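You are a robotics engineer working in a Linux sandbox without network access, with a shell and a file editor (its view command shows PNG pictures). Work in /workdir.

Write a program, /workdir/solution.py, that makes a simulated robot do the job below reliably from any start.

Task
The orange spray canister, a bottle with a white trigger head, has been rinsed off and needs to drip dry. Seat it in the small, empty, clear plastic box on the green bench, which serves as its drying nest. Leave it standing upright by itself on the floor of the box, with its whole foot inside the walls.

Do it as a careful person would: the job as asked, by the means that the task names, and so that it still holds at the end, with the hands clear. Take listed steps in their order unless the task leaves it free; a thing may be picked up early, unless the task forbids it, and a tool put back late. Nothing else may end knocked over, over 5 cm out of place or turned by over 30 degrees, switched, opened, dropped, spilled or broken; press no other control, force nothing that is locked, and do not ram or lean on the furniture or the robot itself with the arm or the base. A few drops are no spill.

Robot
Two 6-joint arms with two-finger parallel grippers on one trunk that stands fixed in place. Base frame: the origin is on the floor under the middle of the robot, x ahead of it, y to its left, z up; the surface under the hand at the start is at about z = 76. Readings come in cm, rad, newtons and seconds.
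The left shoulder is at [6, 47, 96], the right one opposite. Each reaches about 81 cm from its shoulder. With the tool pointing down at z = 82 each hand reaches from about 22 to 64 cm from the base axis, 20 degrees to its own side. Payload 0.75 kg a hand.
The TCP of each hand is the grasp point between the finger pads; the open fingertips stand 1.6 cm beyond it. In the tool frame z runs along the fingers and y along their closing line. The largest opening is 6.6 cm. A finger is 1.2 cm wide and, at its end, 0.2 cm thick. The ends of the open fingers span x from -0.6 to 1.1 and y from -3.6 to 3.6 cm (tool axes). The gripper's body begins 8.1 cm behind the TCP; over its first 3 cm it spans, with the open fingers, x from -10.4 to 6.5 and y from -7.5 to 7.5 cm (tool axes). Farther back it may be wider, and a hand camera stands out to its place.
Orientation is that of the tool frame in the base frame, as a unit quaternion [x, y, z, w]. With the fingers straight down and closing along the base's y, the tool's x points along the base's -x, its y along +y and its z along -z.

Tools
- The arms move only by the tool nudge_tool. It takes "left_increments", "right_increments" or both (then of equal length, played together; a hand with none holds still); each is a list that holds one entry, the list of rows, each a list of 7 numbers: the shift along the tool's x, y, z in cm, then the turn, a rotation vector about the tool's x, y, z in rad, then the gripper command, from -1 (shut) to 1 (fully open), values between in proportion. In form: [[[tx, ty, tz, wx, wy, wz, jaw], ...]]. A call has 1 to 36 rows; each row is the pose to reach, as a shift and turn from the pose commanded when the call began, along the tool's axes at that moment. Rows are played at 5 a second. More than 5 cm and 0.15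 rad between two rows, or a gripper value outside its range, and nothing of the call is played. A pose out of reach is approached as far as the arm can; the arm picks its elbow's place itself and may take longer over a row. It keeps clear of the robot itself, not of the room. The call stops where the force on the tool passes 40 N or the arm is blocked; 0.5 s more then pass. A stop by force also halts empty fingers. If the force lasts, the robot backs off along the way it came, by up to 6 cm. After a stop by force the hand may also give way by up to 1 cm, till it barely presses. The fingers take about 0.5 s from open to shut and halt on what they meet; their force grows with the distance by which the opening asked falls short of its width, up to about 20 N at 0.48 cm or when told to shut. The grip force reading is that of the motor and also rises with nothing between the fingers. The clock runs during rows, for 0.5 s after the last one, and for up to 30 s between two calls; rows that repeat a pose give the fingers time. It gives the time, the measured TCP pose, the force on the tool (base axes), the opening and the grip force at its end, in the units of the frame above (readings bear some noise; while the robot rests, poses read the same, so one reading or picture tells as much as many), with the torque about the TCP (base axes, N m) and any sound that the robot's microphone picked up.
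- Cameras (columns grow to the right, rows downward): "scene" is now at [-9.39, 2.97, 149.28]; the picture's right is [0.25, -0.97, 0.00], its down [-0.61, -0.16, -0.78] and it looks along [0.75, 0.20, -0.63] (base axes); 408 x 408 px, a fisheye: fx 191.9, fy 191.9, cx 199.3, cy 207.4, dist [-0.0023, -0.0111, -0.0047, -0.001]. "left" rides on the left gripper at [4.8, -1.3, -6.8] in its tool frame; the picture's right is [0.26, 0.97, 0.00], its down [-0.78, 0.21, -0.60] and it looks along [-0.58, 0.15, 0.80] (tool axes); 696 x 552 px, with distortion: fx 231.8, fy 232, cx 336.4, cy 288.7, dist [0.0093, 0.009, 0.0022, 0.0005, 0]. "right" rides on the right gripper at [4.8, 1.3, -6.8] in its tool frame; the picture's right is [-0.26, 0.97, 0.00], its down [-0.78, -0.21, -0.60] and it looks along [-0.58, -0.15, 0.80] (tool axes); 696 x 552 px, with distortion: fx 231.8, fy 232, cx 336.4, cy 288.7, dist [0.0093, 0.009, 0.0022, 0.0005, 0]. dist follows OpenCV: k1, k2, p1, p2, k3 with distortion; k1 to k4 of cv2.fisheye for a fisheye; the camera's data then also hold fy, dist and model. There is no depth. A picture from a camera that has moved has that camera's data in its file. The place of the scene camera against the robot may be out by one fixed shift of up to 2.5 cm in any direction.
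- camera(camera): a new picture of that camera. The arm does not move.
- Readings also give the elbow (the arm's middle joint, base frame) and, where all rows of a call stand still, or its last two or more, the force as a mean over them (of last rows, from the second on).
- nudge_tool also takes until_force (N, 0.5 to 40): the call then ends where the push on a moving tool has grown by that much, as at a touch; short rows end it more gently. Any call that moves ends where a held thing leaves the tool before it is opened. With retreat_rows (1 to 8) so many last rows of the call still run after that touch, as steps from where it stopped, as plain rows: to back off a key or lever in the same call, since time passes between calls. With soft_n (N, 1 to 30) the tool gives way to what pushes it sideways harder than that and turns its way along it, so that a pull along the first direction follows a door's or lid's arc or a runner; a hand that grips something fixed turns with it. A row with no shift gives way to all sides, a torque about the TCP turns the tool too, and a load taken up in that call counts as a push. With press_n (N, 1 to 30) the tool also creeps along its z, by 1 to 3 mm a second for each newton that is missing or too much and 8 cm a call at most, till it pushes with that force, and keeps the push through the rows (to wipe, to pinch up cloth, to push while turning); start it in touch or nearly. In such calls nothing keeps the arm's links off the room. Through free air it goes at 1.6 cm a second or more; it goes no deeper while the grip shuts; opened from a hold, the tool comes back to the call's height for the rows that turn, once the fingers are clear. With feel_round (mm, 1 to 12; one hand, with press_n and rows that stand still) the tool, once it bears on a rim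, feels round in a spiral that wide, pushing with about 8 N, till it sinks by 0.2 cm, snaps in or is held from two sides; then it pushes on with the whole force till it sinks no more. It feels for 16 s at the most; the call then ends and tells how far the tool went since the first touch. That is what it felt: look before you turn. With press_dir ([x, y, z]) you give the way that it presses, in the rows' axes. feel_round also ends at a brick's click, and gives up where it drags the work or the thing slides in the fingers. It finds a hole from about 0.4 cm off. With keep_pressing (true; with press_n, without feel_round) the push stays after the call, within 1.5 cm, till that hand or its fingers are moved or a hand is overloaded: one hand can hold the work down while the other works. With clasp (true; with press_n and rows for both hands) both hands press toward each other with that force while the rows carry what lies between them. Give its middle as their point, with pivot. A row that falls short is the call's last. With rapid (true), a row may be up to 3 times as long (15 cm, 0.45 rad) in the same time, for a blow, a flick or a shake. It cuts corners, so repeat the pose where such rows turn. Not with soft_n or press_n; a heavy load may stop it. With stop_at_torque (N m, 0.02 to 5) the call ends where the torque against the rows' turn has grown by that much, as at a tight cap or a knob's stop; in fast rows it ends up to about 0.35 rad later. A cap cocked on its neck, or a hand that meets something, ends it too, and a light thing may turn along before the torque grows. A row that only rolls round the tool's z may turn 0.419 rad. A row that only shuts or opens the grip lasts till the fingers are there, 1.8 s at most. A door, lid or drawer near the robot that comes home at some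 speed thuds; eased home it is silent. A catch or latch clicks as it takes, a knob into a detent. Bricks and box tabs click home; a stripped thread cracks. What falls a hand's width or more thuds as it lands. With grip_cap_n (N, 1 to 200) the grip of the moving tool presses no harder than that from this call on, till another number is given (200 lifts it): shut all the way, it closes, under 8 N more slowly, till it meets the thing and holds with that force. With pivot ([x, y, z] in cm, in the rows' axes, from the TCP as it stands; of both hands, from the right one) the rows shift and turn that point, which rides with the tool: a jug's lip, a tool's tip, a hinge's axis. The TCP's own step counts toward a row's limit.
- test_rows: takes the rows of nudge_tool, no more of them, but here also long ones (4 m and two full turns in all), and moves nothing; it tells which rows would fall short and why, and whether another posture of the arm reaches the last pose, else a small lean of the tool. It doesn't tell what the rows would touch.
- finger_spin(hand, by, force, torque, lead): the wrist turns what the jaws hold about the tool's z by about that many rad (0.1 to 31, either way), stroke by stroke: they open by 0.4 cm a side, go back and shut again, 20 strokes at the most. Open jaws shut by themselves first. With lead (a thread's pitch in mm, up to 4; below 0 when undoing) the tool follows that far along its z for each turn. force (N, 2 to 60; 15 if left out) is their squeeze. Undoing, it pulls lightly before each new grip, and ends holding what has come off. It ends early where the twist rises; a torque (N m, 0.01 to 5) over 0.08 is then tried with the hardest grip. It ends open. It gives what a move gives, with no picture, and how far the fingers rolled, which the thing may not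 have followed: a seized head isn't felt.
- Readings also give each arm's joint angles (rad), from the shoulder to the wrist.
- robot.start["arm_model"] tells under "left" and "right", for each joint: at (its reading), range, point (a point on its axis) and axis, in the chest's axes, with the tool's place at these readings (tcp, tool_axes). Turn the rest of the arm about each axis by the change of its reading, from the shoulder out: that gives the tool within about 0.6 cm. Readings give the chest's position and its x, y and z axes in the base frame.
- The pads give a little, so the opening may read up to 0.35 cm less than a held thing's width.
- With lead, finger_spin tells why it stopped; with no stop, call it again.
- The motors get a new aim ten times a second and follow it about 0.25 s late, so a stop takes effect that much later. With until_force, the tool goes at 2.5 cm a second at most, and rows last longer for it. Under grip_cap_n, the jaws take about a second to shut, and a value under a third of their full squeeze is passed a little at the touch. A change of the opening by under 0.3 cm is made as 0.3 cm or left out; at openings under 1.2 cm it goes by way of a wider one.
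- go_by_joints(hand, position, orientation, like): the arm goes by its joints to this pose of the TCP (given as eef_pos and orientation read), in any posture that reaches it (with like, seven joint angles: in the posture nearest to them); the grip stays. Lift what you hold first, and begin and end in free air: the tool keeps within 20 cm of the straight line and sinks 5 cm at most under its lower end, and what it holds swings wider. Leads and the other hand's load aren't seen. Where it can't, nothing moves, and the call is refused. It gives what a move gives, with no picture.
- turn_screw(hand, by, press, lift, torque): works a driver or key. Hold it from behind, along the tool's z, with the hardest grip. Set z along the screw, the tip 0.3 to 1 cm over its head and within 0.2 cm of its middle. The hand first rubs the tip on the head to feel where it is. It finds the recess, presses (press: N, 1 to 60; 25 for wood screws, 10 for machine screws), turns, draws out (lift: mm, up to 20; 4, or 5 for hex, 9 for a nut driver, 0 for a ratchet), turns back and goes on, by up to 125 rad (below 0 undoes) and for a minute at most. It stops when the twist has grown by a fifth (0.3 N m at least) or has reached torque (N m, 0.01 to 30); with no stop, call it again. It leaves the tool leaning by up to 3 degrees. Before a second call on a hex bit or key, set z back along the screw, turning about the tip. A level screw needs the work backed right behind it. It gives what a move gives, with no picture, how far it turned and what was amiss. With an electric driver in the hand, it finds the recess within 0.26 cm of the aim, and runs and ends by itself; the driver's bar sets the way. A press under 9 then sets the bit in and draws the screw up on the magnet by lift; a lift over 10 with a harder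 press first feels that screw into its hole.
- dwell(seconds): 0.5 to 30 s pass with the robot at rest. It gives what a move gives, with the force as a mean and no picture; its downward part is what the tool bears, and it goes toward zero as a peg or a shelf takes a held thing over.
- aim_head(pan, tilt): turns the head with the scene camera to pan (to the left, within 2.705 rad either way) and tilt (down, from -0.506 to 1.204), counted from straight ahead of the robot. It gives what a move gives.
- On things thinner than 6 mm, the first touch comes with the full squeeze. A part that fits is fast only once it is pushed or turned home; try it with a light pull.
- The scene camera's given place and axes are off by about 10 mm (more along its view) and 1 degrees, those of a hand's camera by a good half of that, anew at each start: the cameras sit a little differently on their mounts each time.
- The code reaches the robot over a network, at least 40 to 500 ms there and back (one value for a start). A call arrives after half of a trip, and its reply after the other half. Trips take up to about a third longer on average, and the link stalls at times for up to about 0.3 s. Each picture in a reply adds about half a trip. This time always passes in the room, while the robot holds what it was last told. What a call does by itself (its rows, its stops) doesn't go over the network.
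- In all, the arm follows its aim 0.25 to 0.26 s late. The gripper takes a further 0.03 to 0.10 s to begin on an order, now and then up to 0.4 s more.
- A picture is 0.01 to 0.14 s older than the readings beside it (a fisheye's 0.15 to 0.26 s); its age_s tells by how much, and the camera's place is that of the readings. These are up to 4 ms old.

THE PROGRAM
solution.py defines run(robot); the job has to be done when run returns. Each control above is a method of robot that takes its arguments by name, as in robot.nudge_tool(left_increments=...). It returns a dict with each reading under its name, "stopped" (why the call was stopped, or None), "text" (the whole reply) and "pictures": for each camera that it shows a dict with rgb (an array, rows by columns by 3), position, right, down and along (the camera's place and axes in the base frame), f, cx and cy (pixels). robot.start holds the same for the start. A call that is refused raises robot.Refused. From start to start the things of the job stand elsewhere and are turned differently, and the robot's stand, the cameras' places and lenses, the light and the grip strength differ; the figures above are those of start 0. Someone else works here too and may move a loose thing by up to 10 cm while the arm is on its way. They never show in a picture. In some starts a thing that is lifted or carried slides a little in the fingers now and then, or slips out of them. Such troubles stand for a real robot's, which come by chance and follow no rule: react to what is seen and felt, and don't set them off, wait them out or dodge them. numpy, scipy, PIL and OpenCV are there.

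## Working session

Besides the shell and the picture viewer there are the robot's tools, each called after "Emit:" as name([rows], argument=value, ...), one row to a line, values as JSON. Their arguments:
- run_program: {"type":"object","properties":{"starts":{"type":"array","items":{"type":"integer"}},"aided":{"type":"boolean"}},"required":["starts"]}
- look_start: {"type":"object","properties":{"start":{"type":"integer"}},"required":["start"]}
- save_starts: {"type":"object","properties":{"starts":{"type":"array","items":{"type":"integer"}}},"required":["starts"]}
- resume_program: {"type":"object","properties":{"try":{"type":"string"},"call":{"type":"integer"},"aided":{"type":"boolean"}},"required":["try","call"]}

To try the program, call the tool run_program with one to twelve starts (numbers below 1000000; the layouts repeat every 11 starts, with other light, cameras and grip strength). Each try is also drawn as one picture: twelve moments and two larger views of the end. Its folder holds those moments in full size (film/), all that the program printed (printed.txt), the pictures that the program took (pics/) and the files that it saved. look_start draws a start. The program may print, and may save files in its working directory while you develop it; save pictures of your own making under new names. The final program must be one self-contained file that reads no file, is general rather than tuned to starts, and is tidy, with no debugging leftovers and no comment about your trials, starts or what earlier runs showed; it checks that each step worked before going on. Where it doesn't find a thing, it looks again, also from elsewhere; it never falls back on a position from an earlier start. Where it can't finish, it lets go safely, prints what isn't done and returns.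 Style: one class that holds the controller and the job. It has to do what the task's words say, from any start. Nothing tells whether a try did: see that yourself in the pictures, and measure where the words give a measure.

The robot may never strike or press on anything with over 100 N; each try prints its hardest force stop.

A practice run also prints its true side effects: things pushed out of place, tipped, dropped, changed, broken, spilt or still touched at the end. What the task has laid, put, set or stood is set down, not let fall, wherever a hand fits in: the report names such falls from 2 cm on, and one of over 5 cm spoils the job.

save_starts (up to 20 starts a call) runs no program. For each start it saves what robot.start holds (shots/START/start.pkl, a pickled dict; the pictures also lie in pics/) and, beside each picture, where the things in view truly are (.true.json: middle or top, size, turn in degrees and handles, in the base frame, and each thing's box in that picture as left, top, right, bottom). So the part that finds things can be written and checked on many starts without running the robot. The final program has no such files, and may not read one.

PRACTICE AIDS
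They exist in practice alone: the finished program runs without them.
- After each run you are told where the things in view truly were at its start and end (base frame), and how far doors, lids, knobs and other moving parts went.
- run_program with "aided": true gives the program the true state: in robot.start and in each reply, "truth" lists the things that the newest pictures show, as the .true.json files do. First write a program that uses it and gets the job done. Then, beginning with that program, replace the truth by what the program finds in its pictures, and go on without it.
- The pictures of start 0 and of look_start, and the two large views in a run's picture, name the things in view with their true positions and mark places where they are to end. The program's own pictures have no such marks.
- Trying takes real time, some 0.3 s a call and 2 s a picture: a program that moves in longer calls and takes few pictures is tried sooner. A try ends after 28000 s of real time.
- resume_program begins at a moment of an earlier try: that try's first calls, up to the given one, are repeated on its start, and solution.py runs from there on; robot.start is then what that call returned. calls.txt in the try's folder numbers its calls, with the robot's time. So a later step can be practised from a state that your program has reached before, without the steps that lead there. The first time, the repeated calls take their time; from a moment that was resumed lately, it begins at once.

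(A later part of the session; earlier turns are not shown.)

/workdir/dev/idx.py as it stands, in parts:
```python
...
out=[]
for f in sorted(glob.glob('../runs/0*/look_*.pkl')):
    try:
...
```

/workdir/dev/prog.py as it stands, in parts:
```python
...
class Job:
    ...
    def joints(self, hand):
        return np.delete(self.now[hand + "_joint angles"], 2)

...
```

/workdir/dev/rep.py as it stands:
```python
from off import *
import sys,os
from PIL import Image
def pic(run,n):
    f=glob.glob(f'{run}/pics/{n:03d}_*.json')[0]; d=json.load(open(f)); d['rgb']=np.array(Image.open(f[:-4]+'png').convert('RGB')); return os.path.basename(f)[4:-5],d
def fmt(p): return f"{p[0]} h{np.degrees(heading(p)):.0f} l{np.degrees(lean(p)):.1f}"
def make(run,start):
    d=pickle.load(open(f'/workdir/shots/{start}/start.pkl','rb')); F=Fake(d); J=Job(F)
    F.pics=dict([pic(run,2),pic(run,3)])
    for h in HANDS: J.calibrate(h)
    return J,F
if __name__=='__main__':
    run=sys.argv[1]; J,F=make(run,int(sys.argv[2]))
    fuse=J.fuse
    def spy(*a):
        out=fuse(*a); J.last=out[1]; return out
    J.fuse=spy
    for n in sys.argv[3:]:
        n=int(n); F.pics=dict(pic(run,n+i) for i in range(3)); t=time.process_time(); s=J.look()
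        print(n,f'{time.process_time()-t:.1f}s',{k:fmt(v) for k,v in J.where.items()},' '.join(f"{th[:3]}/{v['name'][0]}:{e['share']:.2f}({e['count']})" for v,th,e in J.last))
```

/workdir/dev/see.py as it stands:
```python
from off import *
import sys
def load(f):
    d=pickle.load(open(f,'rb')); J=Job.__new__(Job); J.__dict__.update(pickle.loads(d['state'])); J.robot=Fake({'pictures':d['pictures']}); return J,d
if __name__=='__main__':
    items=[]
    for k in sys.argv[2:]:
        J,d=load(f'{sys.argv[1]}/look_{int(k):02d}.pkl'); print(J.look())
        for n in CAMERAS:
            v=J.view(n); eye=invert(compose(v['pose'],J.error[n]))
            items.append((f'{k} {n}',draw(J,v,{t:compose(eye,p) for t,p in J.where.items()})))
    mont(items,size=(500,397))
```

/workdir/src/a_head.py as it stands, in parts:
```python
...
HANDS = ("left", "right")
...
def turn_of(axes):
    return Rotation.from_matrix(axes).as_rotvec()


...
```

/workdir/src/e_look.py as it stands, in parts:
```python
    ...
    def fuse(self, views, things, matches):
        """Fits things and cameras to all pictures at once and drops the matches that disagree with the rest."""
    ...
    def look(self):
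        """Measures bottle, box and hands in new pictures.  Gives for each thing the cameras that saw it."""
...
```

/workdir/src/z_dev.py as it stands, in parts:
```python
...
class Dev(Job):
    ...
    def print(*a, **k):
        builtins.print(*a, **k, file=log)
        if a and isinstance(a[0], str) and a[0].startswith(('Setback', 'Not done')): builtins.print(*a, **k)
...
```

View /workdir/pics/m.png

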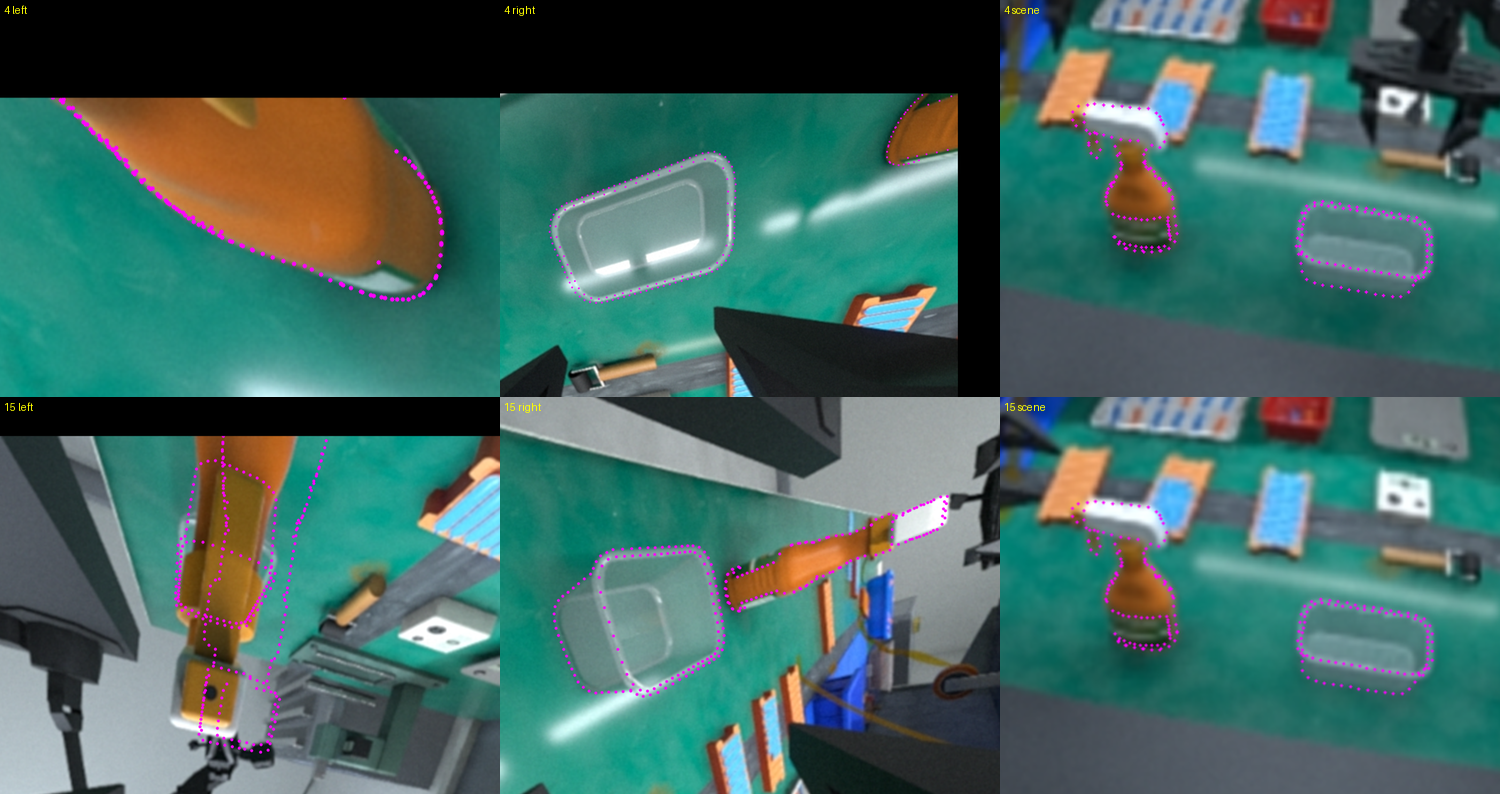

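```bash
cd /workdir/dev; cat > rep3.py <<'E'
from rep import *
from multiprocessing import Pool
run=sys.argv[1]
def case(seed):
    J,F=make(run,int(sys.argv[2])); J.dice=np.random.default_rng(seed); fuse=J.fuse; out=''
    def spy(*a):
        o=fuse(*a); J.last=o[1]; return o
    J.fuse=spy
    for n in sys.argv[3:]:
        n=int(n); F.pics=dict(pic(run,n+i) for i in range(3)); t=time.process_time(); s=J.look()
        out+=f"{seed} {n} {time.process_time()-t:.0f}s {fmt(J.where['bottle'])} "+' '.join(f"{th[:3]}/{v['name'][0]}:{e['share']:.2f}" for v,th,e in J.last)+'\n'
    return out
if __name__=='__main__':
    with Pool(2) as P: print(''.join(P.map(case,range(8),1)))
E
OMP_NUM_THREADS=1 OPENBLAS_NUM_THREADS=1 python3 rep3.py ../runs/027_start303 303 4 15 20
```

```text
0 4 8s [33.58 21.84 75.76] h94 l0.3 bot/l:0.79 bot/r:0.64 bot/s:0.59 box/r:0.86 box/s:0.70
0 15 3s [32.16 22.07 75.95] h91 l0.4 bot/l:0.71 bot/r:0.60 bot/s:0.58 box/l:0.74 box/r:0.82 box/s:0.70
0 20 2s [32.5  22.17 75.92] h92 l0.3 bot/l:0.76 bot/r:0.78 bot/s:0.61 box/r:0.83 box/s:0.72
1 4 8s [33.53 21.84 75.76] h94 l0.3 bot/l:0.79 bot/r:0.64 bot/s:0.59 box/r:0.85 box/s:0.71
1 15 29s [33.18 22.33 75.91] h92 l0.1 bot/r:0.62 bot/s:0.60 box/l:0.32 box/r:0.81 box/s:0.69
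1 20 2s [32.49 22.17 75.91] h92 l0.3 bot/l:0.76 bot/r:0.77 bot/s:0.60 box/r:0.83 box/s:0.72
2 4 7s [33.62 21.79 75.77] h94 l0.3 bot/l:0.78 bot/r:0.64 bot/s:0.60 box/r:0.85 box/s:0.70
2 15 8s [32.16 22.05 75.95] h91 l0.5 bot/l:0.70 bot/r:0.60 bot/s:0.59 box/l:0.77 box/r:0.81 box/s:0.69
2 20 1s [32.5  22.16 75.91] h92 l0.3 bot/l:0.76 bot/r:0.78 bot/s:0.61 box/r:0.83 box/s:0.72
3 4 6s [33.54 21.82 75.76] h94 l0.2 bot/l:0.79 bot/r:0.64 bot/s:0.59 box/r:0.85 box/s:0.71
3 15 8s [32.2  22.16 75.95] h91 l0.2 bot/l:0.46 bot/r:0.63 bot/s:0.60 box/l:0.79 box/r:0.81 box/s:0.70
3 20 2s [32.48 22.16 75.92] h92 l0.2 bot/l:0.76 bot/r:0.78 bot/s:0.61 box/r:0.83 box/s:0.72
4 4 7s [33.51 21.89 75.77] h94 l0.3 bot/l:0.79 bot/r:0.64 bot/s:0.59 box/r:0.85 box/s:0.71
4 15 2s [32.19 22.07 75.94] h91 l0.4 bot/l:0.71 bot/r:0.60 bot/s:0.59 box/l:0.78 box/r:0.82 box/s:0.69
4 20 1s [32.5  22.17 75.91] h92 l0.3 bot/l:0.76 bot/r:0.78 bot/s:0.61 box/r:0.83 box/s:0.72
5 4 7s [33.52 21.86 75.76] h94 l0.3 bot/l:0.79 bot/r:0.64 bot/s:0.59 box/r:0.85 box/s:0.71
5 15 30s [33.32 22.14 75.9 ] h92 l0.2 bot/r:0.62 bot/s:0.61 box/r:0.81 box/s:0.70
5 20 3s [32.73 21.3  75.92] h92 l0.3 bot/l:0.33 bot/r:0.77 bot/s:0.61 box/r:0.82 box/s:0.72
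6 4 6s [33.57 21.88 75.75] h94 l0.3 bot/l:0.79 bot/r:0.64 bot/s:0.59 box/r:0.85 box/s:0.71
6 15 8s [32.32 22.12 75.96] h91 l0.6 bot/l:0.50 bot/r:0.62 bot/s:0.60 box/l:0.66 box/r:0.83 box/s:0.70
6 20 2s [32.47 22.16 75.92] h92 l0.2 bot/l:0.76 bot/r:0.78 bot/s:0.61 box/r:0.83 box/s:0.72
7 4 7s [33.54 21.85 75.76] h94 l0.3 bot/l:0.79 bot/r:0.64 bot/s:0.59 box/r:0.85 box/s:0.71
7 15 33s [32.96 22.26 75.9 ] h92 l0.1 bot/r:0.62 bot/s:0.60 box/l:0.42 box/r:0.81 box/s:0.69
7 20 2s [32.49 22.18 75.92] h92 l0.3 bot/l:0.76 bot/r:0.77 bot/s:0.60 box/r:0.83 box/s:0.72
```

```bash
cd /workdir/dev; cat > errs.py <<'E'
from see import *
R=[]
for run in sorted(glob.glob('../runs/0*')):
    if int(run[8:11])<12: continue
    S={}
    for f in sorted(glob.glob(run+'/look_*.pkl')):
        S[int(f[f.rindex('_')+1:-4])]=pickle.loads(pickle.load(open(f,'rb'))['state'])
    for k in S:
        if k-1 in S and k+1 in S:
            for h in HANDS:
                dq=np.abs(np.subtract(S[k]['now'][h+'_joint angles'],S[k-1]['now'][h+'_joint angles']))
                old,new=S[k]['error'][h],S[k+1]['error'][h]
                if np.allclose(old[1],new[1]) or np.allclose(old[1],np.eye(3)) or np.allclose(new[1],np.eye(3)): continue
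                a,b=turn_of(old[1]),turn_of(new[1])
                R.append((dq.max(),*np.degrees([np.linalg.norm(b),np.linalg.norm(b-a),np.linalg.norm(b-a/2)])))
R=np.array(R)
for lo,hi in ((.02,.3),(.3,.8),(.8,1.5),(1.5,2.5),(2.5,9)):
    r=R[(R[:,0]>lo)&(R[:,0]<=hi)]; print(lo,hi,len(r),'reset/keep/half mean',r[:,1:].mean(0),'p90',np.percentile(r[:,1:],90,0),'max',r[:,1:].max(0))
E
python3 errs.py
```

```text
0.02 0.3 569 reset/keep/half mean [4.29 1.21 2.36] p90 [7.28 2.32 3.93] max [11.82  7.67  6.92]
0.3 0.8 169 reset/keep/half mean [4.5  1.88 2.58] p90 [7.22 3.34 4.04] max [9.83 5.99 6.05]
0.8 1.5 53 reset/keep/half mean [4.15 3.18 3.12] p90 [6.77 4.83 4.9 ] max [9.46 6.76 7.42]
1.5 2.5 56 reset/keep/half mean [4.34 3.95 3.69] p90 [8.13 7.23 6.13] max [9.82 9.39 8.27]
2.5 9 80 reset/keep/half mean [4.33 4.34 3.87] p90 [6.6  7.95 6.3 ] max [12.72 13.5  12.85]
```

Emit:
run_program(starts=[1234,5679,20417,48303,77778,131313,250009,404041,612345,777001,909092])

```text
start 1234: the program ran to its end; ended at 68 s after 61 calls; force stops 0; side effects: none; picture: runs/029_start1234/film.png
truly, at the start (base frame, cm): glue remover spray middle [26.0, 20.9, 87.2], turned -141.0 degrees; sample box top [33.0, 0.0, 76.4], turned -90.0 degrees; plastic cover middle [49.9, 29.4, 77.6], turned -94.0 degrees; plastic cover middle [51.3, 29.2, 77.6], turned -94.0 degrees; plastic cover middle [52.8, 29.1, 77.6], turned -94.0 degrees; clear lidded box middle [33.0, 0.0, 79.0], turned -90.0 degrees; plastic cover middle [54.3, 29.3, 77.6], turned -94.0 degrees; plastic cover middle [55.8, 29.1, 77.6], turned -94.0 degrees; plastic cover middle [57.2, 28.8, 77.6], turned -94.0 degrees; grooved jig number 5 middle [56.5, 45.0, 76.8], turned -87.0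 degrees; grooved jig number 7 middle [56.5, 29.0, 76.8], turned -94.0 degrees; chipped cover middle [58.8, 29.5, 77.6], turned -94.0 degrees; second running amber tape middle [69.3, 55.0, 96.3], its own corners [[47.5, 56.5, 76.0], [47.5, 53.5, 76.0], [73.0, 53.5, 104.8], [73.0, 56.5, 104.8]], 54% lying open; plastic cover middle [49.8, 13.0, 77.6], turned -90.0 degrees; plastic cover middle [51.3, 13.1, 77.6], turned -90.0 degrees; plastic cover middle [52.8, 13.1, 77.6], turned -90.0 degrees
truly, at the end (base frame, cm): glue remover spray middle [32.9, 0.9, 87.6], turned -91.0 degrees; sample box top [33.0, 0.0, 76.4], turned -90.0 degrees; glue remover spray trigger middle [32.9, 4.0, 94.4], turned to -0.0 degrees (shut 0.0, open 20.0); roller wheel middle [51.0, -15.0, 77.5], turned to 0.4 degrees (shut 0.0, open 360.0); hand roller middle [51.0, -8.7, 77.2], turned -90.0 degrees; clear lidded box middle [33.0, 0.0, 79.0], turned -90.0 degrees; press ram middle [62.0, -33.0, 87.5], slid to 0.0 (shut 0.0, open 2.8); clear key middle [61.0, -7.2, 78.6], slid to -0.0 (shut 0.0, open 0.2); plus-one key middle [61.0, -3.3, 78.6], slid to -0.0 (shut 0.0, open 0.2); strip counter middle [63.0, -5.0, 77.3], turned -90.0 degrees; press lever middle [60.9, -37.0, 107.8], turned to -0.0 degrees (shut 0.0, open 80.0); plastic cover middle [49.8, 13.0, 77.6], turned -90.0 degrees; plastic cover middle [51.3, 13.1, 77.6], turned -90.0 degrees; plastic cover middle [52.8, 13.1, 77.6], turned -90.0 degrees; plastic cover middle [54.3, 13.1, 77.6], turned -90.0 degrees; plastic cover middle [55.8, 12.8, 77.6], turned -90.0 degrees
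truly, parts that move: roller wheel turns from 0 (shut) to 360 (open) degrees: 0.4 at the start, 0.4 to 0.4 on the way, 0.4 at the end; clear key slides from 0 (shut) to 2 (open) mm: -0 at the start, -0 to -0 on the way, -0 at the end; press ram slides from 0 (shut) to 28 (open) mm: 0 at the start, 0 to 0 on the way, 0 at the end; plus-one key slides from 0 (shut) to 2 (open) mm: -0 at the start, -0 to -0 on the way, -0 at the end; glue remover spray trigger turns from 0 (shut) to 20 (open) degrees: -0 at the start, -0 to -0 on the way, -0 at the end; press lever turns from 0 (shut) to 80 (open) degrees: -0 at the start, -0 to -0 on the way, -0 at the end
The bottle stands upright in the box.

start 5679: the program ran to its end; ended at 155 s after 107 calls; force stops 0; side effects: none; picture: runs/029_start5679/film.png
truly, at the start (base frame, cm): glue remover spray middle [34.9, 16.9, 87.2], turned -116.0 degrees; sample box top [43.0, -15.0, 76.4], turned -90.0 degrees; plastic cover middle [59.9, 14.4, 77.6], turned -94.0 degrees; plastic cover middle [61.3, 14.2, 77.6], turned -94.0 degrees; plastic cover middle [62.8, 14.1, 77.6], turned -94.0 degrees; plastic cover middle [64.3, 14.3, 77.6], turned -94.0 degrees; plastic cover middle [65.8, 14.1, 77.6], turned -94.0 degrees; plastic cover middle [67.2, 13.8, 77.6], turned -94.0 degrees; grooved jig number 7 middle [66.5, 14.0, 76.8], turned -94.0 degrees; grooved jig number 5 middle [66.5, 30.0, 76.8], turned -87.0 degrees; chipped cover middle [68.8, 14.4, 77.6], turned -94.0 degrees; plastic cover middle [59.8, -2.0, 77.6], turned -90.0 degrees; clear lidded box middle [43.0, -15.0, 79.0], turned -90.0 degrees; plastic cover middle [61.3, -1.9, 77.6], turned -90.0 degrees; plastic cover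 middle [62.8, -2.0, 77.6], turned -90.0 degrees; plastic cover middle [64.3, -2.0, 77.6], turned -90.0 degrees
truly, at the end (base frame, cm): glue remover spray middle [43.3, -13.7, 87.6], turned -87.0 degrees; sample box top [43.0, -15.0, 76.4], turned -90.0 degrees; glue remover spray trigger middle [43.1, -10.6, 94.4], turned to -0.0 degrees (shut 0.0, open 20.0); plastic cover middle [59.8, -2.0, 77.6], turned -90.0 degrees; plastic cover middle [59.9, 14.4, 77.6], turned -94.0 degrees; plastic cover middle [61.3, -1.9, 77.6], turned -90.0 degrees; plastic cover middle [61.3, 14.2, 77.6], turned -94.0 degrees; plastic cover middle [62.8, -2.0, 77.6], turned -90.0 degrees; plastic cover middle [62.8, 14.1, 77.6], turned -94.0 degrees; clear lidded box middle [43.0, -15.0, 79.0], turned -90.0 degrees; plastic cover middle [64.3, -2.0, 77.6], turned -90.0 degrees; plastic cover middle [64.3, 14.3, 77.6], turned -94.0 degrees; plastic cover middle [65.8, -2.2, 77.6], turned -90.0 degrees; plastic cover middle [65.8, 14.1, 77.6], turned -94.0 degrees; grooved jig number 6 middle [66.5, -2.0, 76.8], turned -90.0 degrees; plastic cover middle [67.2, -2.1, 77.6], turned -90.0 degrees
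truly, parts that move: roller wheel turns from 0 (shut) to 360 (open) degrees: 0.4 at the start, 0.4 to 0.4 on the way, 0.4 at the end; plus-one key slides from 0 (shut) to 2 (open) mm: -0 at the start, -0 to -0 on the way, -0 at the end; clear key slides from 0 (shut) to 2 (open) mm: -0 at the start, -0 to -0 on the way, -0 at the end; glue remover spray trigger turns from 0 (shut) to 20 (open) degrees: -0 at the start, -0 to -0 on the way, -0 at the end
The bottle stands upright in the box.

start 20417: the program ran to its end; ended at 187 s after 112 calls; force stops 0; side effects: none; picture: runs/029_start20417/film.png
truly, at the start (base frame, cm): glue remover spray middle [40.4, 6.4, 87.2], turned 144.0 degrees; sample box top [38.0, -10.0, 76.4], turned -90.0 degrees; clear lidded box middle [38.0, -10.0, 79.0], turned -90.0 degrees; plastic cover middle [54.9, 19.4, 77.6], turned -94.0 degrees; plastic cover middle [56.3, 19.2, 77.6], turned -94.0 degrees; plastic cover middle [57.8, 19.1, 77.6], turned -94.0 degrees; plastic cover middle [54.8, 3.0, 77.6], turned -90.0 degrees; hand roller middle [56.0, -18.8, 77.2], turned -90.0 degrees; plastic cover middle [56.3, 3.1, 77.6], turned -90.0 degrees; plastic cover middle [59.3, 19.3, 77.6], turned -94.0 degrees; roller wheel middle [56.0, -25.0, 77.5], turned to 0.4 degrees (shut 0.0, open 360.0); plastic cover middle [57.8, 3.0, 77.6], turned -90.0 degrees; plastic cover middle [60.8, 19.1, 77.6], turned -94.0 degrees; plastic cover middle [59.3, 3.0, 77.6], turned -90.0 degrees; plastic cover middle [62.2, 18.8, 77.6], turned -94.0 degrees; grooved jig number 7 middle [61.5, 19.0, 76.8], turned -94.0 degrees
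truly, at the end (base frame, cm): glue remover spray middle [38.4, -10.8, 87.6], turned 88.0 degrees; sample box top [38.0, -10.0, 76.4], turned -90.0 degrees; plastic cover middle [54.9, 19.4, 77.6], turned -94.0 degrees; plastic cover middle [56.3, 19.2, 77.6], turned -94.0 degrees; plastic cover middle [57.8, 19.1, 77.6], turned -94.0 degrees; plastic cover middle [59.3, 19.3, 77.6], turned -94.0 degrees; plastic cover middle [60.8, 19.1, 77.6], turned -94.0 degrees; plastic cover middle [62.2, 18.8, 77.6], turned -94.0 degrees; grooved jig number 7 middle [61.5, 19.0, 76.8], turned -94.0 degrees; plastic cover middle [54.8, 3.0, 77.6], turned -90.0 degrees; chipped cover middle [63.8, 19.4, 77.6], turned -94.0 degrees; plastic cover middle [56.3, 3.1, 77.6], turned -90.0 degrees; clear lidded box middle [38.0, -10.0, 79.0], turned -90.0 degrees; plastic cover middle [57.8, 3.0, 77.6], turned -90.0 degrees; plastic cover middle [59.3, 3.0, 77.6], turned -90.0 degrees; plastic cover middle [60.8, 2.8, 77.6], turned -90.0 degrees
truly, parts that move: roller wheel turns from 0 (shut) to 360 (open) degrees: 0.4 at the start, 0.4 to 0.4 on the way, 0.4 at the end; plus-one key slides from 0 (shut) to 2 (open) mm: -0 at the start, -0 to -0 on the way, -0 at the end; clear key slides from 0 (shut) to 2 (open) mm: -0 at the start, -0 to -0 on the way, -0 at the end; glue remover spray trigger turns from 0 (shut) to 20 (open) degrees: -0 at the start, -0 to -0 on the way, -0 at the end
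Setback: the bottle isn't where it was
The bottle stands upright in the box.

start 48303: the program ran to its end; ended at 108 s after 59 calls; force stops 0; side effects: none; picture: runs/029_start48303/film.png
truly, at the start (base frame, cm): glue remover spray middle [26.0, 20.9, 87.2], turned -141.0 degrees; sample box top [33.0, 0.0, 76.4], turned -90.0 degrees; clear lidded box middle [33.0, 0.0, 79.0], turned -90.0 degrees; plastic cover middle [49.9, 29.4, 77.6], turned -94.0 degrees; plastic cover middle [51.3, 29.2, 77.6], turned -94.0 degrees; plastic cover middle [52.8, 29.1, 77.6], turned -94.0 degrees; hand roller middle [51.0, -8.7, 77.2], turned -90.0 degrees; plastic cover middle [54.3, 29.3, 77.6], turned -94.0 degrees; plastic cover middle [55.8, 29.1, 77.6], turned -94.0 degrees; roller wheel middle [51.0, -15.0, 77.5], turned to 0.4 degrees (shut 0.0, open 360.0); plastic cover middle [57.2, 28.8, 77.6], turned -94.0 degrees; grooved jig number 7 middle [56.5, 29.0, 76.8], turned -94.0 degrees; grooved jig number 5 middle [56.5, 45.0, 76.8], turned -87.0 degrees; chipped cover middle [58.8, 29.5, 77.6], turned -94.0 degrees; plastic cover middle [49.8, 13.0, 77.6], turned -90.0 degrees; clear key middle [61.0, -7.2, 78.6], slid to -0.0 (shut 0.0, open 0.2)
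truly, at the end (base frame, cm): glue remover spray middle [32.9, 0.8, 87.6], turned -91.0 degrees; glue remover spray trigger middle [33.0, 3.9, 94.4], turned to -0.0 degrees (shut 0.0, open 20.0); roller wheel middle [51.0, -15.0, 77.5], turned to 0.4 degrees (shut 0.0, open 360.0); clear lidded box middle [33.0, 0.0, 79.0], turned -90.0 degrees; hand roller middle [51.0, -8.7, 77.2], turned -90.0 degrees; press ram middle [62.0, -33.0, 87.5], slid to 0.0 (shut 0.0, open 2.8); clear key middle [61.0, -7.2, 78.6], slid to -0.0 (shut 0.0, open 0.2); plus-one key middle [61.0, -3.3, 78.6], slid to -0.0 (shut 0.0, open 0.2); strip counter middle [63.0, -5.0, 77.3], turned -90.0 degrees; press lever middle [60.9, -37.0, 107.8], turned to -0.0 degrees (shut 0.0, open 80.0); plastic cover middle [49.8, 13.0, 77.6], turned -90.0 degrees; plastic cover middle [51.3, 13.1, 77.6], turned -90.0 degrees; plastic cover middle [52.8, 13.1, 77.6], turned -90.0 degrees; plastic cover middle [54.3, 13.1, 77.6], turned -90.0 degrees; right-hand length of amber tape middle [71.8, 10.0, 116.1], its own corners [[71.8, 11.5, 106.6], [71.8, 8.5, 106.6], [71.8, 8.5, 125.6], [71.8, 11.5, 125.6]], 3% lying open; plastic cover middle [55.8, 12.8, 77.6], turned -90.0 degrees
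truly, parts that move: roller wheel turns from 0 (shut) to 360 (open) degrees: 0.4 at the start, 0.4 to 0.4 on the way, 0.4 at the end; clear key slides from 0 (shut) to 2 (open) mm: -0 at the start, -0 to -0 on the way, -0 at the end; plus-one key slides from 0 (shut) to 2 (open) mm: -0 at the start, -0 to -0 on the way, -0 at the end; press ram slides from 0 (shut) to 28 (open) mm: 0 at the start, 0 to 0 on the way, 0 at the end; press lever turns from 0 (shut) to 80 (open) degrees: -0 at the start, -0 to -0 on the way, -0 at the end; glue remover spray trigger turns from 0 (shut) to 20 (open) degrees: -0 at the start, -0 to -0 on the way, -0 at the end
The bottle stands upright in the box.

start 77778: the program ran to its end; ended at 147 s after 115 calls; force stops 0; side effects: none; picture: runs/029_start77778/film.png
truly, at the start (base frame, cm): glue remover spray middle [29.5, 31.9, 87.2], turned 48.0 degrees; sample box top [33.0, 0.0, 76.4], turned -90.0 degrees; clear lidded box middle [33.0, 0.0, 79.0], turned -90.0 degrees; plastic cover middle [49.8, 13.0, 77.6], turned -90.0 degrees; plastic cover middle [51.3, 13.1, 77.6], turned -90.0 degrees; hand roller middle [51.0, -8.7, 77.2], turned -90.0 degrees; plastic cover middle [52.8, 13.1, 77.6], turned -90.0 degrees; plastic cover middle [49.9, 29.4, 77.6], turned -94.0 degrees; plastic cover middle [54.3, 13.1, 77.6], turned -90.0 degrees; plastic cover middle [51.3, 29.2, 77.6], turned -94.0 degrees; plastic cover middle [55.8, 12.8, 77.6], turned -90.0 degrees; roller wheel middle [51.0, -15.0, 77.5], turned to 0.4 degrees (shut 0.0, open 360.0); plastic cover middle [52.8, 29.1, 77.6], turned -94.0 degrees; grooved jig number 6 middle [56.5, 13.0, 76.8], turned -90.0 degrees; plastic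 cover middle [54.3, 29.3, 77.6], turned -94.0 degrees; plastic cover middle [57.2, 12.9, 77.6], turned -90.0 degrees
truly, at the end (base frame, cm): glue remover spray middle [32.8, 1.0, 87.6], turned -92.0 degrees; sample box top [33.0, 0.0, 76.4], turned -90.0 degrees; glue remover spray trigger middle [32.9, 4.0, 94.4], turned to -0.0 degrees (shut 0.0, open 20.0); roller wheel middle [51.0, -15.0, 77.5], turned to 0.4 degrees (shut 0.0, open 360.0); hand roller middle [51.0, -8.7, 77.2], turned -90.0 degrees; clear lidded box middle [33.0, 0.0, 79.0], turned -90.0 degrees; press ram middle [62.0, -33.0, 87.5], slid to 0.0 (shut 0.0, open 2.8); clear key middle [61.0, -7.2, 78.6], slid to -0.0 (shut 0.0, open 0.2); plus-one key middle [61.0, -3.3, 78.6], slid to -0.0 (shut 0.0, open 0.2); press lever middle [60.9, -37.0, 107.8], turned to -0.0 degrees (shut 0.0, open 80.0); strip counter middle [63.0, -5.0, 77.3], turned -90.0 degrees; plastic cover middle [49.8, 13.0, 77.6], turned -90.0 degrees; plastic cover middle [51.3, 13.1, 77.6], turned -90.0 degrees; plastic cover middle [52.8, 13.1, 77.6], turned -90.0 degrees; plastic cover middle [54.3, 13.1, 77.6], turned -90.0 degrees; plastic cover middle [55.8, 12.8, 77.6], turned -90.0 degrees
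truly, parts that move: roller wheel turns from 0 (shut) to 360 (open) degrees: 0.4 at the start, 0.4 to 0.4 on the way, 0.4 at the end; plus-one key slides from 0 (shut) to 2 (open) mm: -0 at the start, -0 to -0 on the way, -0 at the end; clear key slides from 0 (shut) to 2 (open) mm: -0 at the start, -0 to -0 on the way, -0 at the end; glue remover spray trigger turns from 0 (shut) to 20 (open) degrees: -0 at the start, -0 to -0 on the way, -0 at the end; press ram slides from 0 (shut) to 28 (open) mm: 0 at the start, 0 to 0 on the way, 0 at the end; press lever turns from 0 (shut) to 80 (open) degrees: -0 at the start, -0 to -0 on the way, -0 at the end
The bottle stands upright in the box.

start 131313: the program ran to its end; ended at 90 s after 60 calls; force stops 0; side effects: none; picture: runs/029_start131313/film.png
truly, at the start (base frame, cm): glue remover spray middle [32.2, 23.1, 87.2], turned -90.0 degrees; sample box top [33.0, -5.0, 76.4], turned -90.0 degrees; glue remover spray trigger middle [32.2, 26.2, 94.0], turned to -0.0 degrees (shut 0.0, open 20.0); clear lidded box middle [33.0, -5.0, 79.0], turned -90.0 degrees; hand roller middle [51.0, -13.8, 77.2], turned -90.0 degrees; plastic cover middle [49.8, 8.0, 77.6], turned -90.0 degrees; plastic cover middle [49.9, 24.4, 77.6], turned -94.0 degrees; plastic cover middle [51.3, 8.1, 77.6], turned -90.0 degrees; plastic cover middle [51.3, 24.2, 77.6], turned -94.0 degrees; roller wheel middle [51.0, -20.0, 77.5], turned to 0.4 degrees (shut 0.0, open 360.0); plastic cover middle [52.8, 24.1, 77.6], turned -94.0 degrees; plastic cover middle [52.8, 8.0, 77.6], turned -90.0 degrees; plastic cover middle [54.3, 24.3, 77.6], turned -94.0 degrees; plastic cover middle [54.3, 8.0, 77.6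], turned -90.0 degrees; plastic cover middle [55.8, 24.1, 77.6], turned -94.0 degrees; grooved jig number 5 middle [56.5, 40.0, 76.8], turned -87.0 degrees
truly, at the end (base frame, cm): glue remover spray middle [33.3, -4.3, 87.6], turned -91.0 degrees; sample box top [33.0, -5.0, 76.4], turned -90.0 degrees; glue remover spray trigger middle [33.3, -1.2, 94.4], turned to -0.0 degrees (shut 0.0, open 20.0); roller wheel middle [51.0, -20.0, 77.5], turned to 0.4 degrees (shut 0.0, open 360.0); hand roller middle [51.0, -13.8, 77.2], turned -90.0 degrees; clear lidded box middle [33.0, -5.0, 79.0], turned -90.0 degrees; press ram middle [62.0, -38.0, 87.5], slid to 0.0 (shut 0.0, open 2.8); clear key middle [61.0, -12.2, 78.6], slid to -0.0 (shut 0.0, open 0.2); plus-one key middle [61.0, -8.3, 78.6], slid to -0.0 (shut 0.0, open 0.2); press lever middle [60.9, -42.0, 107.8], turned to -0.0 degrees (shut 0.0, open 80.0); strip counter middle [63.0, -10.0, 77.3], turned -90.0 degrees; plastic cover middle [49.8, 8.0, 77.6], turned -90.0 degrees; plastic cover middle [51.3, 8.1, 77.6], turned -90.0 degrees; plastic cover middle [52.8, 8.0, 77.6], turned -90.0 degrees; plastic cover middle [54.3, 8.0, 77.6], turned -90.0 degrees; plastic cover middle [55.8, 7.8, 77.6], turned -90.0 degrees
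truly, parts that move: glue remover spray trigger turns from 0 (shut) to 20 (open) degrees: -0 at the start, -0 to -0 on the way, -0 at the end; roller wheel turns from 0 (shut) to 360 (open) degrees: 0.4 at the start, 0.4 to 0.4 on the way, 0.4 at the end; clear key slides from 0 (shut) to 2 (open) mm: -0 at the start, -0 to -0 on the way, -0 at the end; plus-one key slides from 0 (shut) to 2 (open) mm: -0 at the start, -0 to -0 on the way, -0 at the end; press ram slides from 0 (shut) to 28 (open) mm: 0 at the start, 0 to 0 on the way, 0 at the end; press lever turns from 0 (shut) to 80 (open) degrees: -0 at the start, -0 to -0 on the way, -0 at the end
The bottle stands upright in the box.

start 250009: the program ran to its end; ended at 149 s after 102 calls; force stops 0; side effects: none; picture: runs/029_start250009/film.png
truly, at the start (base frame, cm): glue remover spray middle [40.4, 6.4, 87.2], turned 144.0 degrees; sample box top [38.0, -10.0, 76.4], turned -90.0 degrees; clear lidded box middle [38.0, -10.0, 79.0], turned -90.0 degrees; plastic cover middle [54.9, 19.4, 77.6], turned -94.0 degrees; plastic cover middle [56.3, 19.2, 77.6], turned -94.0 degrees; plastic cover middle [54.8, 3.0, 77.6], turned -90.0 degrees; hand roller middle [56.0, -18.8, 77.2], turned -90.0 degrees; plastic cover middle [57.8, 19.1, 77.6], turned -94.0 degrees; plastic cover middle [56.3, 3.1, 77.6], turned -90.0 degrees; roller wheel middle [56.0, -25.0, 77.5], turned to 0.4 degrees (shut 0.0, open 360.0); plastic cover middle [59.3, 19.3, 77.6], turned -94.0 degrees; plastic cover middle [57.8, 3.0, 77.6], turned -90.0 degrees; plastic cover middle [60.8, 19.1, 77.6], turned -94.0 degrees; plastic cover middle [59.3, 3.0, 77.6], turned -90.0 degrees; plastic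 cover middle [62.2, 18.8, 77.6], turned -94.0 degrees; grooved jig number 7 middle [61.5, 19.0, 76.8], turned -94.0 degrees
truly, at the end (base frame, cm): glue remover spray middle [38.6, -11.0, 87.6], turned 87.0 degrees; sample box top [38.0, -10.0, 76.4], turned -90.0 degrees; glue remover spray trigger middle [38.4, -14.1, 94.4], turned to -0.0 degrees (shut 0.0, open 20.0); clear lidded box middle [38.0, -10.0, 79.0], turned -90.0 degrees; hand roller middle [56.0, -18.8, 77.2], turned -90.0 degrees; roller wheel middle [56.0, -25.0, 77.5], turned to 0.4 degrees (shut 0.0, open 360.0); plastic cover middle [54.9, 19.4, 77.6], turned -94.0 degrees; plastic cover middle [56.3, 19.2, 77.6], turned -94.0 degrees; press lever middle [65.9, -47.0, 107.8], turned to -0.0 degrees (shut 0.0, open 80.0); plastic cover middle [57.8, 19.1, 77.6], turned -94.0 degrees; plastic cover middle [60.8, 2.8, 77.6], turned -90.0 degrees; plastic cover middle [59.3, 19.3, 77.6], turned -94.0 degrees; clear key middle [66.0, -17.2, 78.6], slid to -0.0 (shut 0.0, open 0.2); grooved jig number 6 middle [61.5, 3.0, 76.8], turned -90.0 degrees; plastic cover middle [62.2, 2.9, 77.6], turned -90.0 degrees; plus-one key middle [66.0, -13.3, 78.6], slid to -0.0 (shut 0.0, open 0.2)
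truly, parts that move: roller wheel turns from 0 (shut) to 360 (open) degrees: 0.4 at the start, 0.4 to 0.4 on the way, 0.4 at the end; plus-one key slides from 0 (shut) to 2 (open) mm: -0 at the start, -0 to -0 on the way, -0 at the end; clear key slides from 0 (shut) to 2 (open) mm: -0 at the start, -0 to -0 on the way, -0 at the end; glue remover spray trigger turns from 0 (shut) to 20 (open) degrees: -0 at the start, -0 to -0 on the way, -0 at the end; press ram slides from 0 (shut) to 28 (open) mm: 0 at the start, 0 to 0 on the way, 0 at the end; press lever turns from 0 (shut) to 80 (open) degrees: -0 at the start, -0 to -0 on the way, -0 at the end
The bottle stands upright in the box.

start 404041: the program ran to its end; ended at 81 s after 62 calls; force stops 0; side effects: none; picture: runs/029_start404041/film.png
truly, at the start (base frame, cm): glue remover spray middle [32.4, 23.9, 87.2], turned 116.0 degrees; sample box top [33.0, -5.0, 76.4], turned -90.0 degrees; clear lidded box middle [33.0, -5.0, 79.0], turned -90.0 degrees; plastic cover middle [49.8, 8.0, 77.6], turned -90.0 degrees; hand roller middle [51.0, -13.8, 77.2], turned -90.0 degrees; plastic cover middle [51.3, 8.1, 77.6], turned -90.0 degrees; plastic cover middle [49.9, 24.4, 77.6], turned -94.0 degrees; plastic cover middle [52.8, 8.0, 77.6], turned -90.0 degrees; plastic cover middle [51.3, 24.2, 77.6], turned -94.0 degrees; plastic cover middle [54.3, 8.0, 77.6], turned -90.0 degrees; plastic cover middle [52.8, 24.1, 77.6], turned -94.0 degrees; plastic cover middle [55.8, 7.8, 77.6], turned -90.0 degrees; roller wheel middle [51.0, -20.0, 77.5], turned to 0.4 degrees (shut 0.0, open 360.0); plastic cover middle [54.3, 24.3, 77.6], turned -94.0 degrees; plastic cover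 middle [57.2, 7.9, 77.6], turned -90.0 degrees; grooved jig number 6 middle [56.5, 8.0, 76.8], turned -90.0 degrees
truly, at the end (base frame, cm): glue remover spray middle [33.2, -6.1, 87.6], turned 94.0 degrees; sample box top [33.0, -5.0, 76.4], turned -90.0 degrees; glue remover spray trigger middle [33.4, -9.2, 94.4], turned to -0.0 degrees (shut 0.0, open 20.0); roller wheel middle [51.0, -20.0, 77.5], turned to 0.4 degrees (shut 0.0, open 360.0); hand roller middle [51.0, -13.8, 77.2], turned -90.0 degrees; clear lidded box middle [33.0, -5.0, 79.0], turned -90.0 degrees; press ram middle [62.0, -38.0, 87.5], slid to 0.0 (shut 0.0, open 2.8); clear key middle [61.0, -12.2, 78.6], slid to -0.0 (shut 0.0, open 0.2); plus-one key middle [61.0, -8.3, 78.6], slid to -0.0 (shut 0.0, open 0.2); press lever middle [60.9, -42.0, 107.8], turned to -0.0 degrees (shut 0.0, open 80.0); plastic cover middle [49.8, 8.0, 77.6], turned -90.0 degrees; strip counter middle [63.0, -10.0, 77.3], turned -90.0 degrees; plastic cover middle [51.3, 8.1, 77.6], turned -90.0 degrees; plastic cover middle [52.8, 8.0, 77.6], turned -90.0 degrees; plastic cover middle [54.3, 8.0, 77.6], turned -90.0 degrees; plastic cover middle [55.8, 7.8, 77.6], turned -90.0 degrees
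truly, parts that move: roller wheel turns from 0 (shut) to 360 (open) degrees: 0.4 at the start, 0.4 to 0.4 on the way, 0.4 at the end; clear key slides from 0 (shut) to 2 (open) mm: -0 at the start, -0 to -0 on the way, -0 at the end; plus-one key slides from 0 (shut) to 2 (open) mm: -0 at the start, -0 to -0 on the way, -0 at the end; press ram slides from 0 (shut) to 28 (open) mm: 0 at the start, 0 to 0 on the way, 0 at the end; press lever turns from 0 (shut) to 80 (open) degrees: -0 at the start, -0 to -0 on the way, -0 at the end; glue remover spray trigger turns from 0 (shut) to 20 (open) degrees: -0 at the start, -0 to -0 on the way, -0 at the end
The bottle stands upright in the box.

start 612345: the program ran to its end; ended at 172 s after 112 calls; force stops 0; side effects: none; picture: runs/029_start612345/film.png
truly, at the start (base frame, cm): glue remover spray middle [29.5, 31.9, 87.2], turned 48.0 degrees; sample box top [33.0, 0.0, 76.4], turned -90.0 degrees; clear lidded box middle [33.0, 0.0, 79.0], turned -90.0 degrees; plastic cover middle [49.9, 29.4, 77.6], turned -94.0 degrees; plastic cover middle [51.3, 29.2, 77.6], turned -94.0 degrees; plastic cover middle [49.8, 13.0, 77.6], turned -90.0 degrees; plastic cover middle [52.8, 29.1, 77.6], turned -94.0 degrees; hand roller middle [51.0, -8.8, 77.2], turned -90.0 degrees; plastic cover middle [51.3, 13.1, 77.6], turned -90.0 degrees; plastic cover middle [54.3, 29.3, 77.6], turned -94.0 degrees; plastic cover middle [52.8, 13.0, 77.6], turned -90.0 degrees; plastic cover middle [55.8, 29.1, 77.6], turned -94.0 degrees; plastic cover middle [54.3, 13.0, 77.6], turned -90.0 degrees; grooved jig number 5 middle [56.5, 45.0, 76.8], turned -87.0 degrees; plastic cover middle [57.2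, 28.8, 77.6], turned -94.0 degrees; grooved jig number 7 middle [56.5, 29.0, 76.8], turned -94.0 degrees
truly, at the end (base frame, cm): glue remover spray middle [32.8, 0.8, 87.6], turned -91.0 degrees; sample box top [33.0, 0.0, 76.4], turned -90.0 degrees; glue remover spray trigger middle [32.8, 3.9, 94.4], turned to -0.0 degrees (shut 0.0, open 20.0); roller wheel middle [51.0, -15.0, 77.5], turned to 0.4 degrees (shut 0.0, open 360.0); hand roller middle [51.0, -8.8, 77.2], turned -90.0 degrees; clear lidded box middle [33.0, 0.0, 79.0], turned -90.0 degrees; press ram middle [62.0, -33.0, 87.5], slid to 0.0 (shut 0.0, open 2.8); clear key middle [61.0, -7.2, 78.6], slid to -0.0 (shut 0.0, open 0.2); plus-one key middle [61.0, -3.3, 78.6], slid to -0.0 (shut 0.0, open 0.2); press lever middle [60.9, -37.0, 107.8], turned to -0.0 degrees (shut 0.0, open 80.0); strip counter middle [63.0, -5.0, 77.3], turned -90.0 degrees; plastic cover middle [49.8, 13.0, 77.6], turned -90.0 degrees; plastic cover middle [51.3, 13.1, 77.6], turned -90.0 degrees; plastic cover middle [52.8, 13.0, 77.6], turned -90.0 degrees; plastic cover middle [54.3, 13.0, 77.6], turned -90.0 degrees; plastic cover middle [55.8, 12.8, 77.6], turned -90.0 degrees
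truly, parts that move: roller wheel turns from 0 (shut) to 360 (open) degrees: 0.4 at the start, 0.4 to 0.4 on the way, 0.4 at the end; plus-one key slides from 0 (shut) to 2 (open) mm: -0 at the start, -0 to -0 on the way, -0 at the end; clear key slides from 0 (shut) to 2 (open) mm: -0 at the start, -0 to -0 on the way, -0 at the end; glue remover spray trigger turns from 0 (shut) to 20 (open) degrees: -0 at the start, -0 to -0 on the way, -0 at the end; press ram slides from 0 (shut) to 28 (open) mm: 0 at the start, 0 to 0 on the way, 0 at the end; press lever turns from 0 (shut) to 80 (open) degrees: -0 at the start, -0 to -0 on the way, -0 at the end
The bottle stands upright in the box.

start 777001: the program ran to its end; ended at 99 s after 67 calls; force stops 0; side effects: none; picture: runs/029_start777001/film.png
truly, at the start (base frame, cm): glue remover spray middle [26.8, 17.0, 87.2], turned 94.0 degrees; sample box top [33.0, 0.0, 76.4], turned -90.0 degrees; clear lidded box middle [33.0, 0.0, 79.0], turned -90.0 degrees; plastic cover middle [49.9, 29.4, 77.6], turned -94.0 degrees; plastic cover middle [51.3, 29.2, 77.6], turned -94.0 degrees; plastic cover middle [52.8, 29.1, 77.6], turned -94.0 degrees; plastic cover middle [54.3, 29.3, 77.6], turned -94.0 degrees; plastic cover middle [55.8, 29.1, 77.6], turned -94.0 degrees; grooved jig number 5 middle [56.5, 45.0, 76.8], turned -87.0 degrees; plastic cover middle [57.2, 28.8, 77.6], turned -94.0 degrees; grooved jig number 7 middle [56.5, 29.0, 76.8], turned -94.0 degrees; chipped cover middle [58.8, 29.4, 77.6], turned -94.0 degrees; hand roller middle [51.0, -8.8, 77.2], turned -90.0 degrees; roller wheel middle [51.0, -15.0, 77.5], turned to 0.4 degrees (shut 0.0, open 360.0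); plastic cover middle [49.8, 13.0, 77.6], turned -90.0 degrees; second running amber tape middle [69.3, 55.0, 96.3], its own corners [[47.5, 56.5, 76.0], [47.5, 53.5, 76.0], [73.0, 53.5, 104.8], [73.0, 56.5, 104.8]], 54% lying open
truly, at the end (base frame, cm): glue remover spray middle [33.1, -1.4, 87.6], turned 90.0 degrees; sample box top [33.0, 0.0, 76.4], turned -90.0 degrees; glue remover spray trigger middle [33.1, -4.4, 94.4], turned to -0.0 degrees (shut 0.0, open 20.0); roller wheel middle [51.0, -15.0, 77.5], turned to 0.4 degrees (shut 0.0, open 360.0); hand roller middle [51.0, -8.8, 77.2], turned -90.0 degrees; clear lidded box middle [33.0, 0.0, 79.0], turned -90.0 degrees; press ram middle [62.0, -33.0, 87.5], slid to 0.0 (shut 0.0, open 2.8); clear key middle [61.0, -7.2, 78.6], slid to -0.0 (shut 0.0, open 0.2); plus-one key middle [61.0, -3.3, 78.6], slid to -0.0 (shut 0.0, open 0.2); press lever middle [60.9, -37.0, 107.8], turned to -0.0 degrees (shut 0.0, open 80.0); strip counter middle [63.0, -5.0, 77.3], turned -90.0 degrees; plastic cover middle [49.8, 13.0, 77.6], turned -90.0 degrees; plastic cover middle [51.3, 13.1, 77.6], turned -90.0 degrees; plastic cover middle [52.8, 13.0, 77.6], turned -90.0 degrees; plastic cover middle [54.3, 13.0, 77.6], turned -90.0 degrees; plastic cover middle [55.8, 12.8, 77.6], turned -90.0 degrees
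truly, parts that move: roller wheel turns from 0 (shut) to 360 (open) degrees: 0.4 at the start, 0.4 to 0.4 on the way, 0.4 at the end; clear key slides from 0 (shut) to 2 (open) mm: -0 at the start, -0 to -0 on the way, -0 at the end; plus-one key slides from 0 (shut) to 2 (open) mm: -0 at the start, -0 to -0 on the way, -0 at the end; press ram slides from 0 (shut) to 28 (open) mm: 0 at the start, 0 to 0 on the way, 0 at the end; press lever turns from 0 (shut) to 80 (open) degrees: -0 at the start, -0 to -0 on the way, -0 at the end; glue remover spray trigger turns from 0 (shut) to 20 (open) degrees: -0 at the start, -0 to -0 on the way, -0 at the end
The bottle stands upright in the box.

start 909092: the program ran to its end; ended at 219 s after 153 calls; force stops 0; side effects: none; picture: runs/029_start909092/film.png
truly, at the start (base frame, cm): glue remover spray middle [29.5, 31.9, 87.2], turned 48.0 degrees; sample box top [33.0, 0.0, 76.4], turned -90.0 degrees; glue remover spray trigger middle [27.5, 29.6, 94.0], turned to -0.0 degrees (shut 0.0, open 20.0); clear lidded box middle [33.0, 0.0, 79.0], turned -90.0 degrees; plastic cover middle [49.8, 13.0, 77.6], turned -90.0 degrees; plastic cover middle [51.3, 13.1, 77.6], turned -90.0 degrees; hand roller middle [51.0, -8.7, 77.2], turned -90.0 degrees; plastic cover middle [52.8, 13.1, 77.6], turned -90.0 degrees; plastic cover middle [54.3, 13.1, 77.6], turned -90.0 degrees; plastic cover middle [55.8, 12.8, 77.6], turned -90.0 degrees; roller wheel middle [51.0, -15.0, 77.5], turned to 0.4 degrees (shut 0.0, open 360.0); plastic cover middle [49.9, 29.4, 77.6], turned -94.0 degrees; grooved jig number 6 middle [56.5, 13.0, 76.8], turned -90.0 degrees; plastic cover middle [57.2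, 12.9, 77.6], turned -90.0 degrees; plastic cover middle [51.3, 29.2, 77.6], turned -94.0 degrees; plastic cover middle [58.7, 12.9, 77.6], turned -90.0 degrees
truly, at the end (base frame, cm): glue remover spray middle [33.0, 0.7, 87.6], turned -91.0 degrees; glue remover spray trigger middle [33.0, 3.8, 94.4], turned to -0.0 degrees (shut 0.0, open 20.0); roller wheel middle [51.0, -15.0, 77.5], turned to 0.4 degrees (shut 0.0, open 360.0); hand roller middle [51.0, -8.7, 77.2], turned -90.0 degrees; clear lidded box middle [33.0, 0.0, 79.0], turned -90.0 degrees; press ram middle [62.0, -33.0, 87.5], slid to 0.0 (shut 0.0, open 2.8); clear key middle [61.0, -7.2, 78.6], slid to -0.0 (shut 0.0, open 0.2); plus-one key middle [61.0, -3.3, 78.6], slid to -0.0 (shut 0.0, open 0.2); press lever middle [60.9, -37.0, 107.8], turned to -0.0 degrees (shut 0.0, open 80.0); strip counter middle [63.0, -5.0, 77.3], turned -90.0 degrees; plastic cover middle [49.8, 13.0, 77.6], turned -90.0 degrees; plastic cover middle [51.3, 13.1, 77.6], turned -90.0 degrees; plastic cover middle [52.8, 13.1, 77.6], turned -90.0 degrees; plastic cover middle [54.3, 13.1, 77.6], turned -90.0 degrees; plastic cover middle [55.8, 12.8, 77.6], turned -90.0 degrees; plastic cover middle [57.2, 12.9, 77.6], turned -90.0 degrees
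truly, parts that move: glue remover spray trigger turns from 0 (shut) to 20 (open) degrees: -0 at the start, -0 to -0 on the way, -0 at the end; roller wheel turns from 0 (shut) to 360 (open) degrees: 0.4 at the start, 0.4 to 0.4 on the way, 0.4 at the end; plus-one key slides from 0 (shut) to 2 (open) mm: -0 at the start, -0 to -0 on the way, -0 at the end; clear key slides from 0 (shut) to 2 (open) mm: -0 at the start, -0 to -0 on the way, -0 at the end; press ram slides from 0 (shut) to 28 (open) mm: 0 at the start, 0 to 0 on the way, 0 at the end; press lever turns from 0 (shut) to 80 (open) degrees: -0 at the start, -0 to -0 on the way, -0 at the end
Setback: the bottle has slid in the fingers
The bottle stands upright in the box.
```

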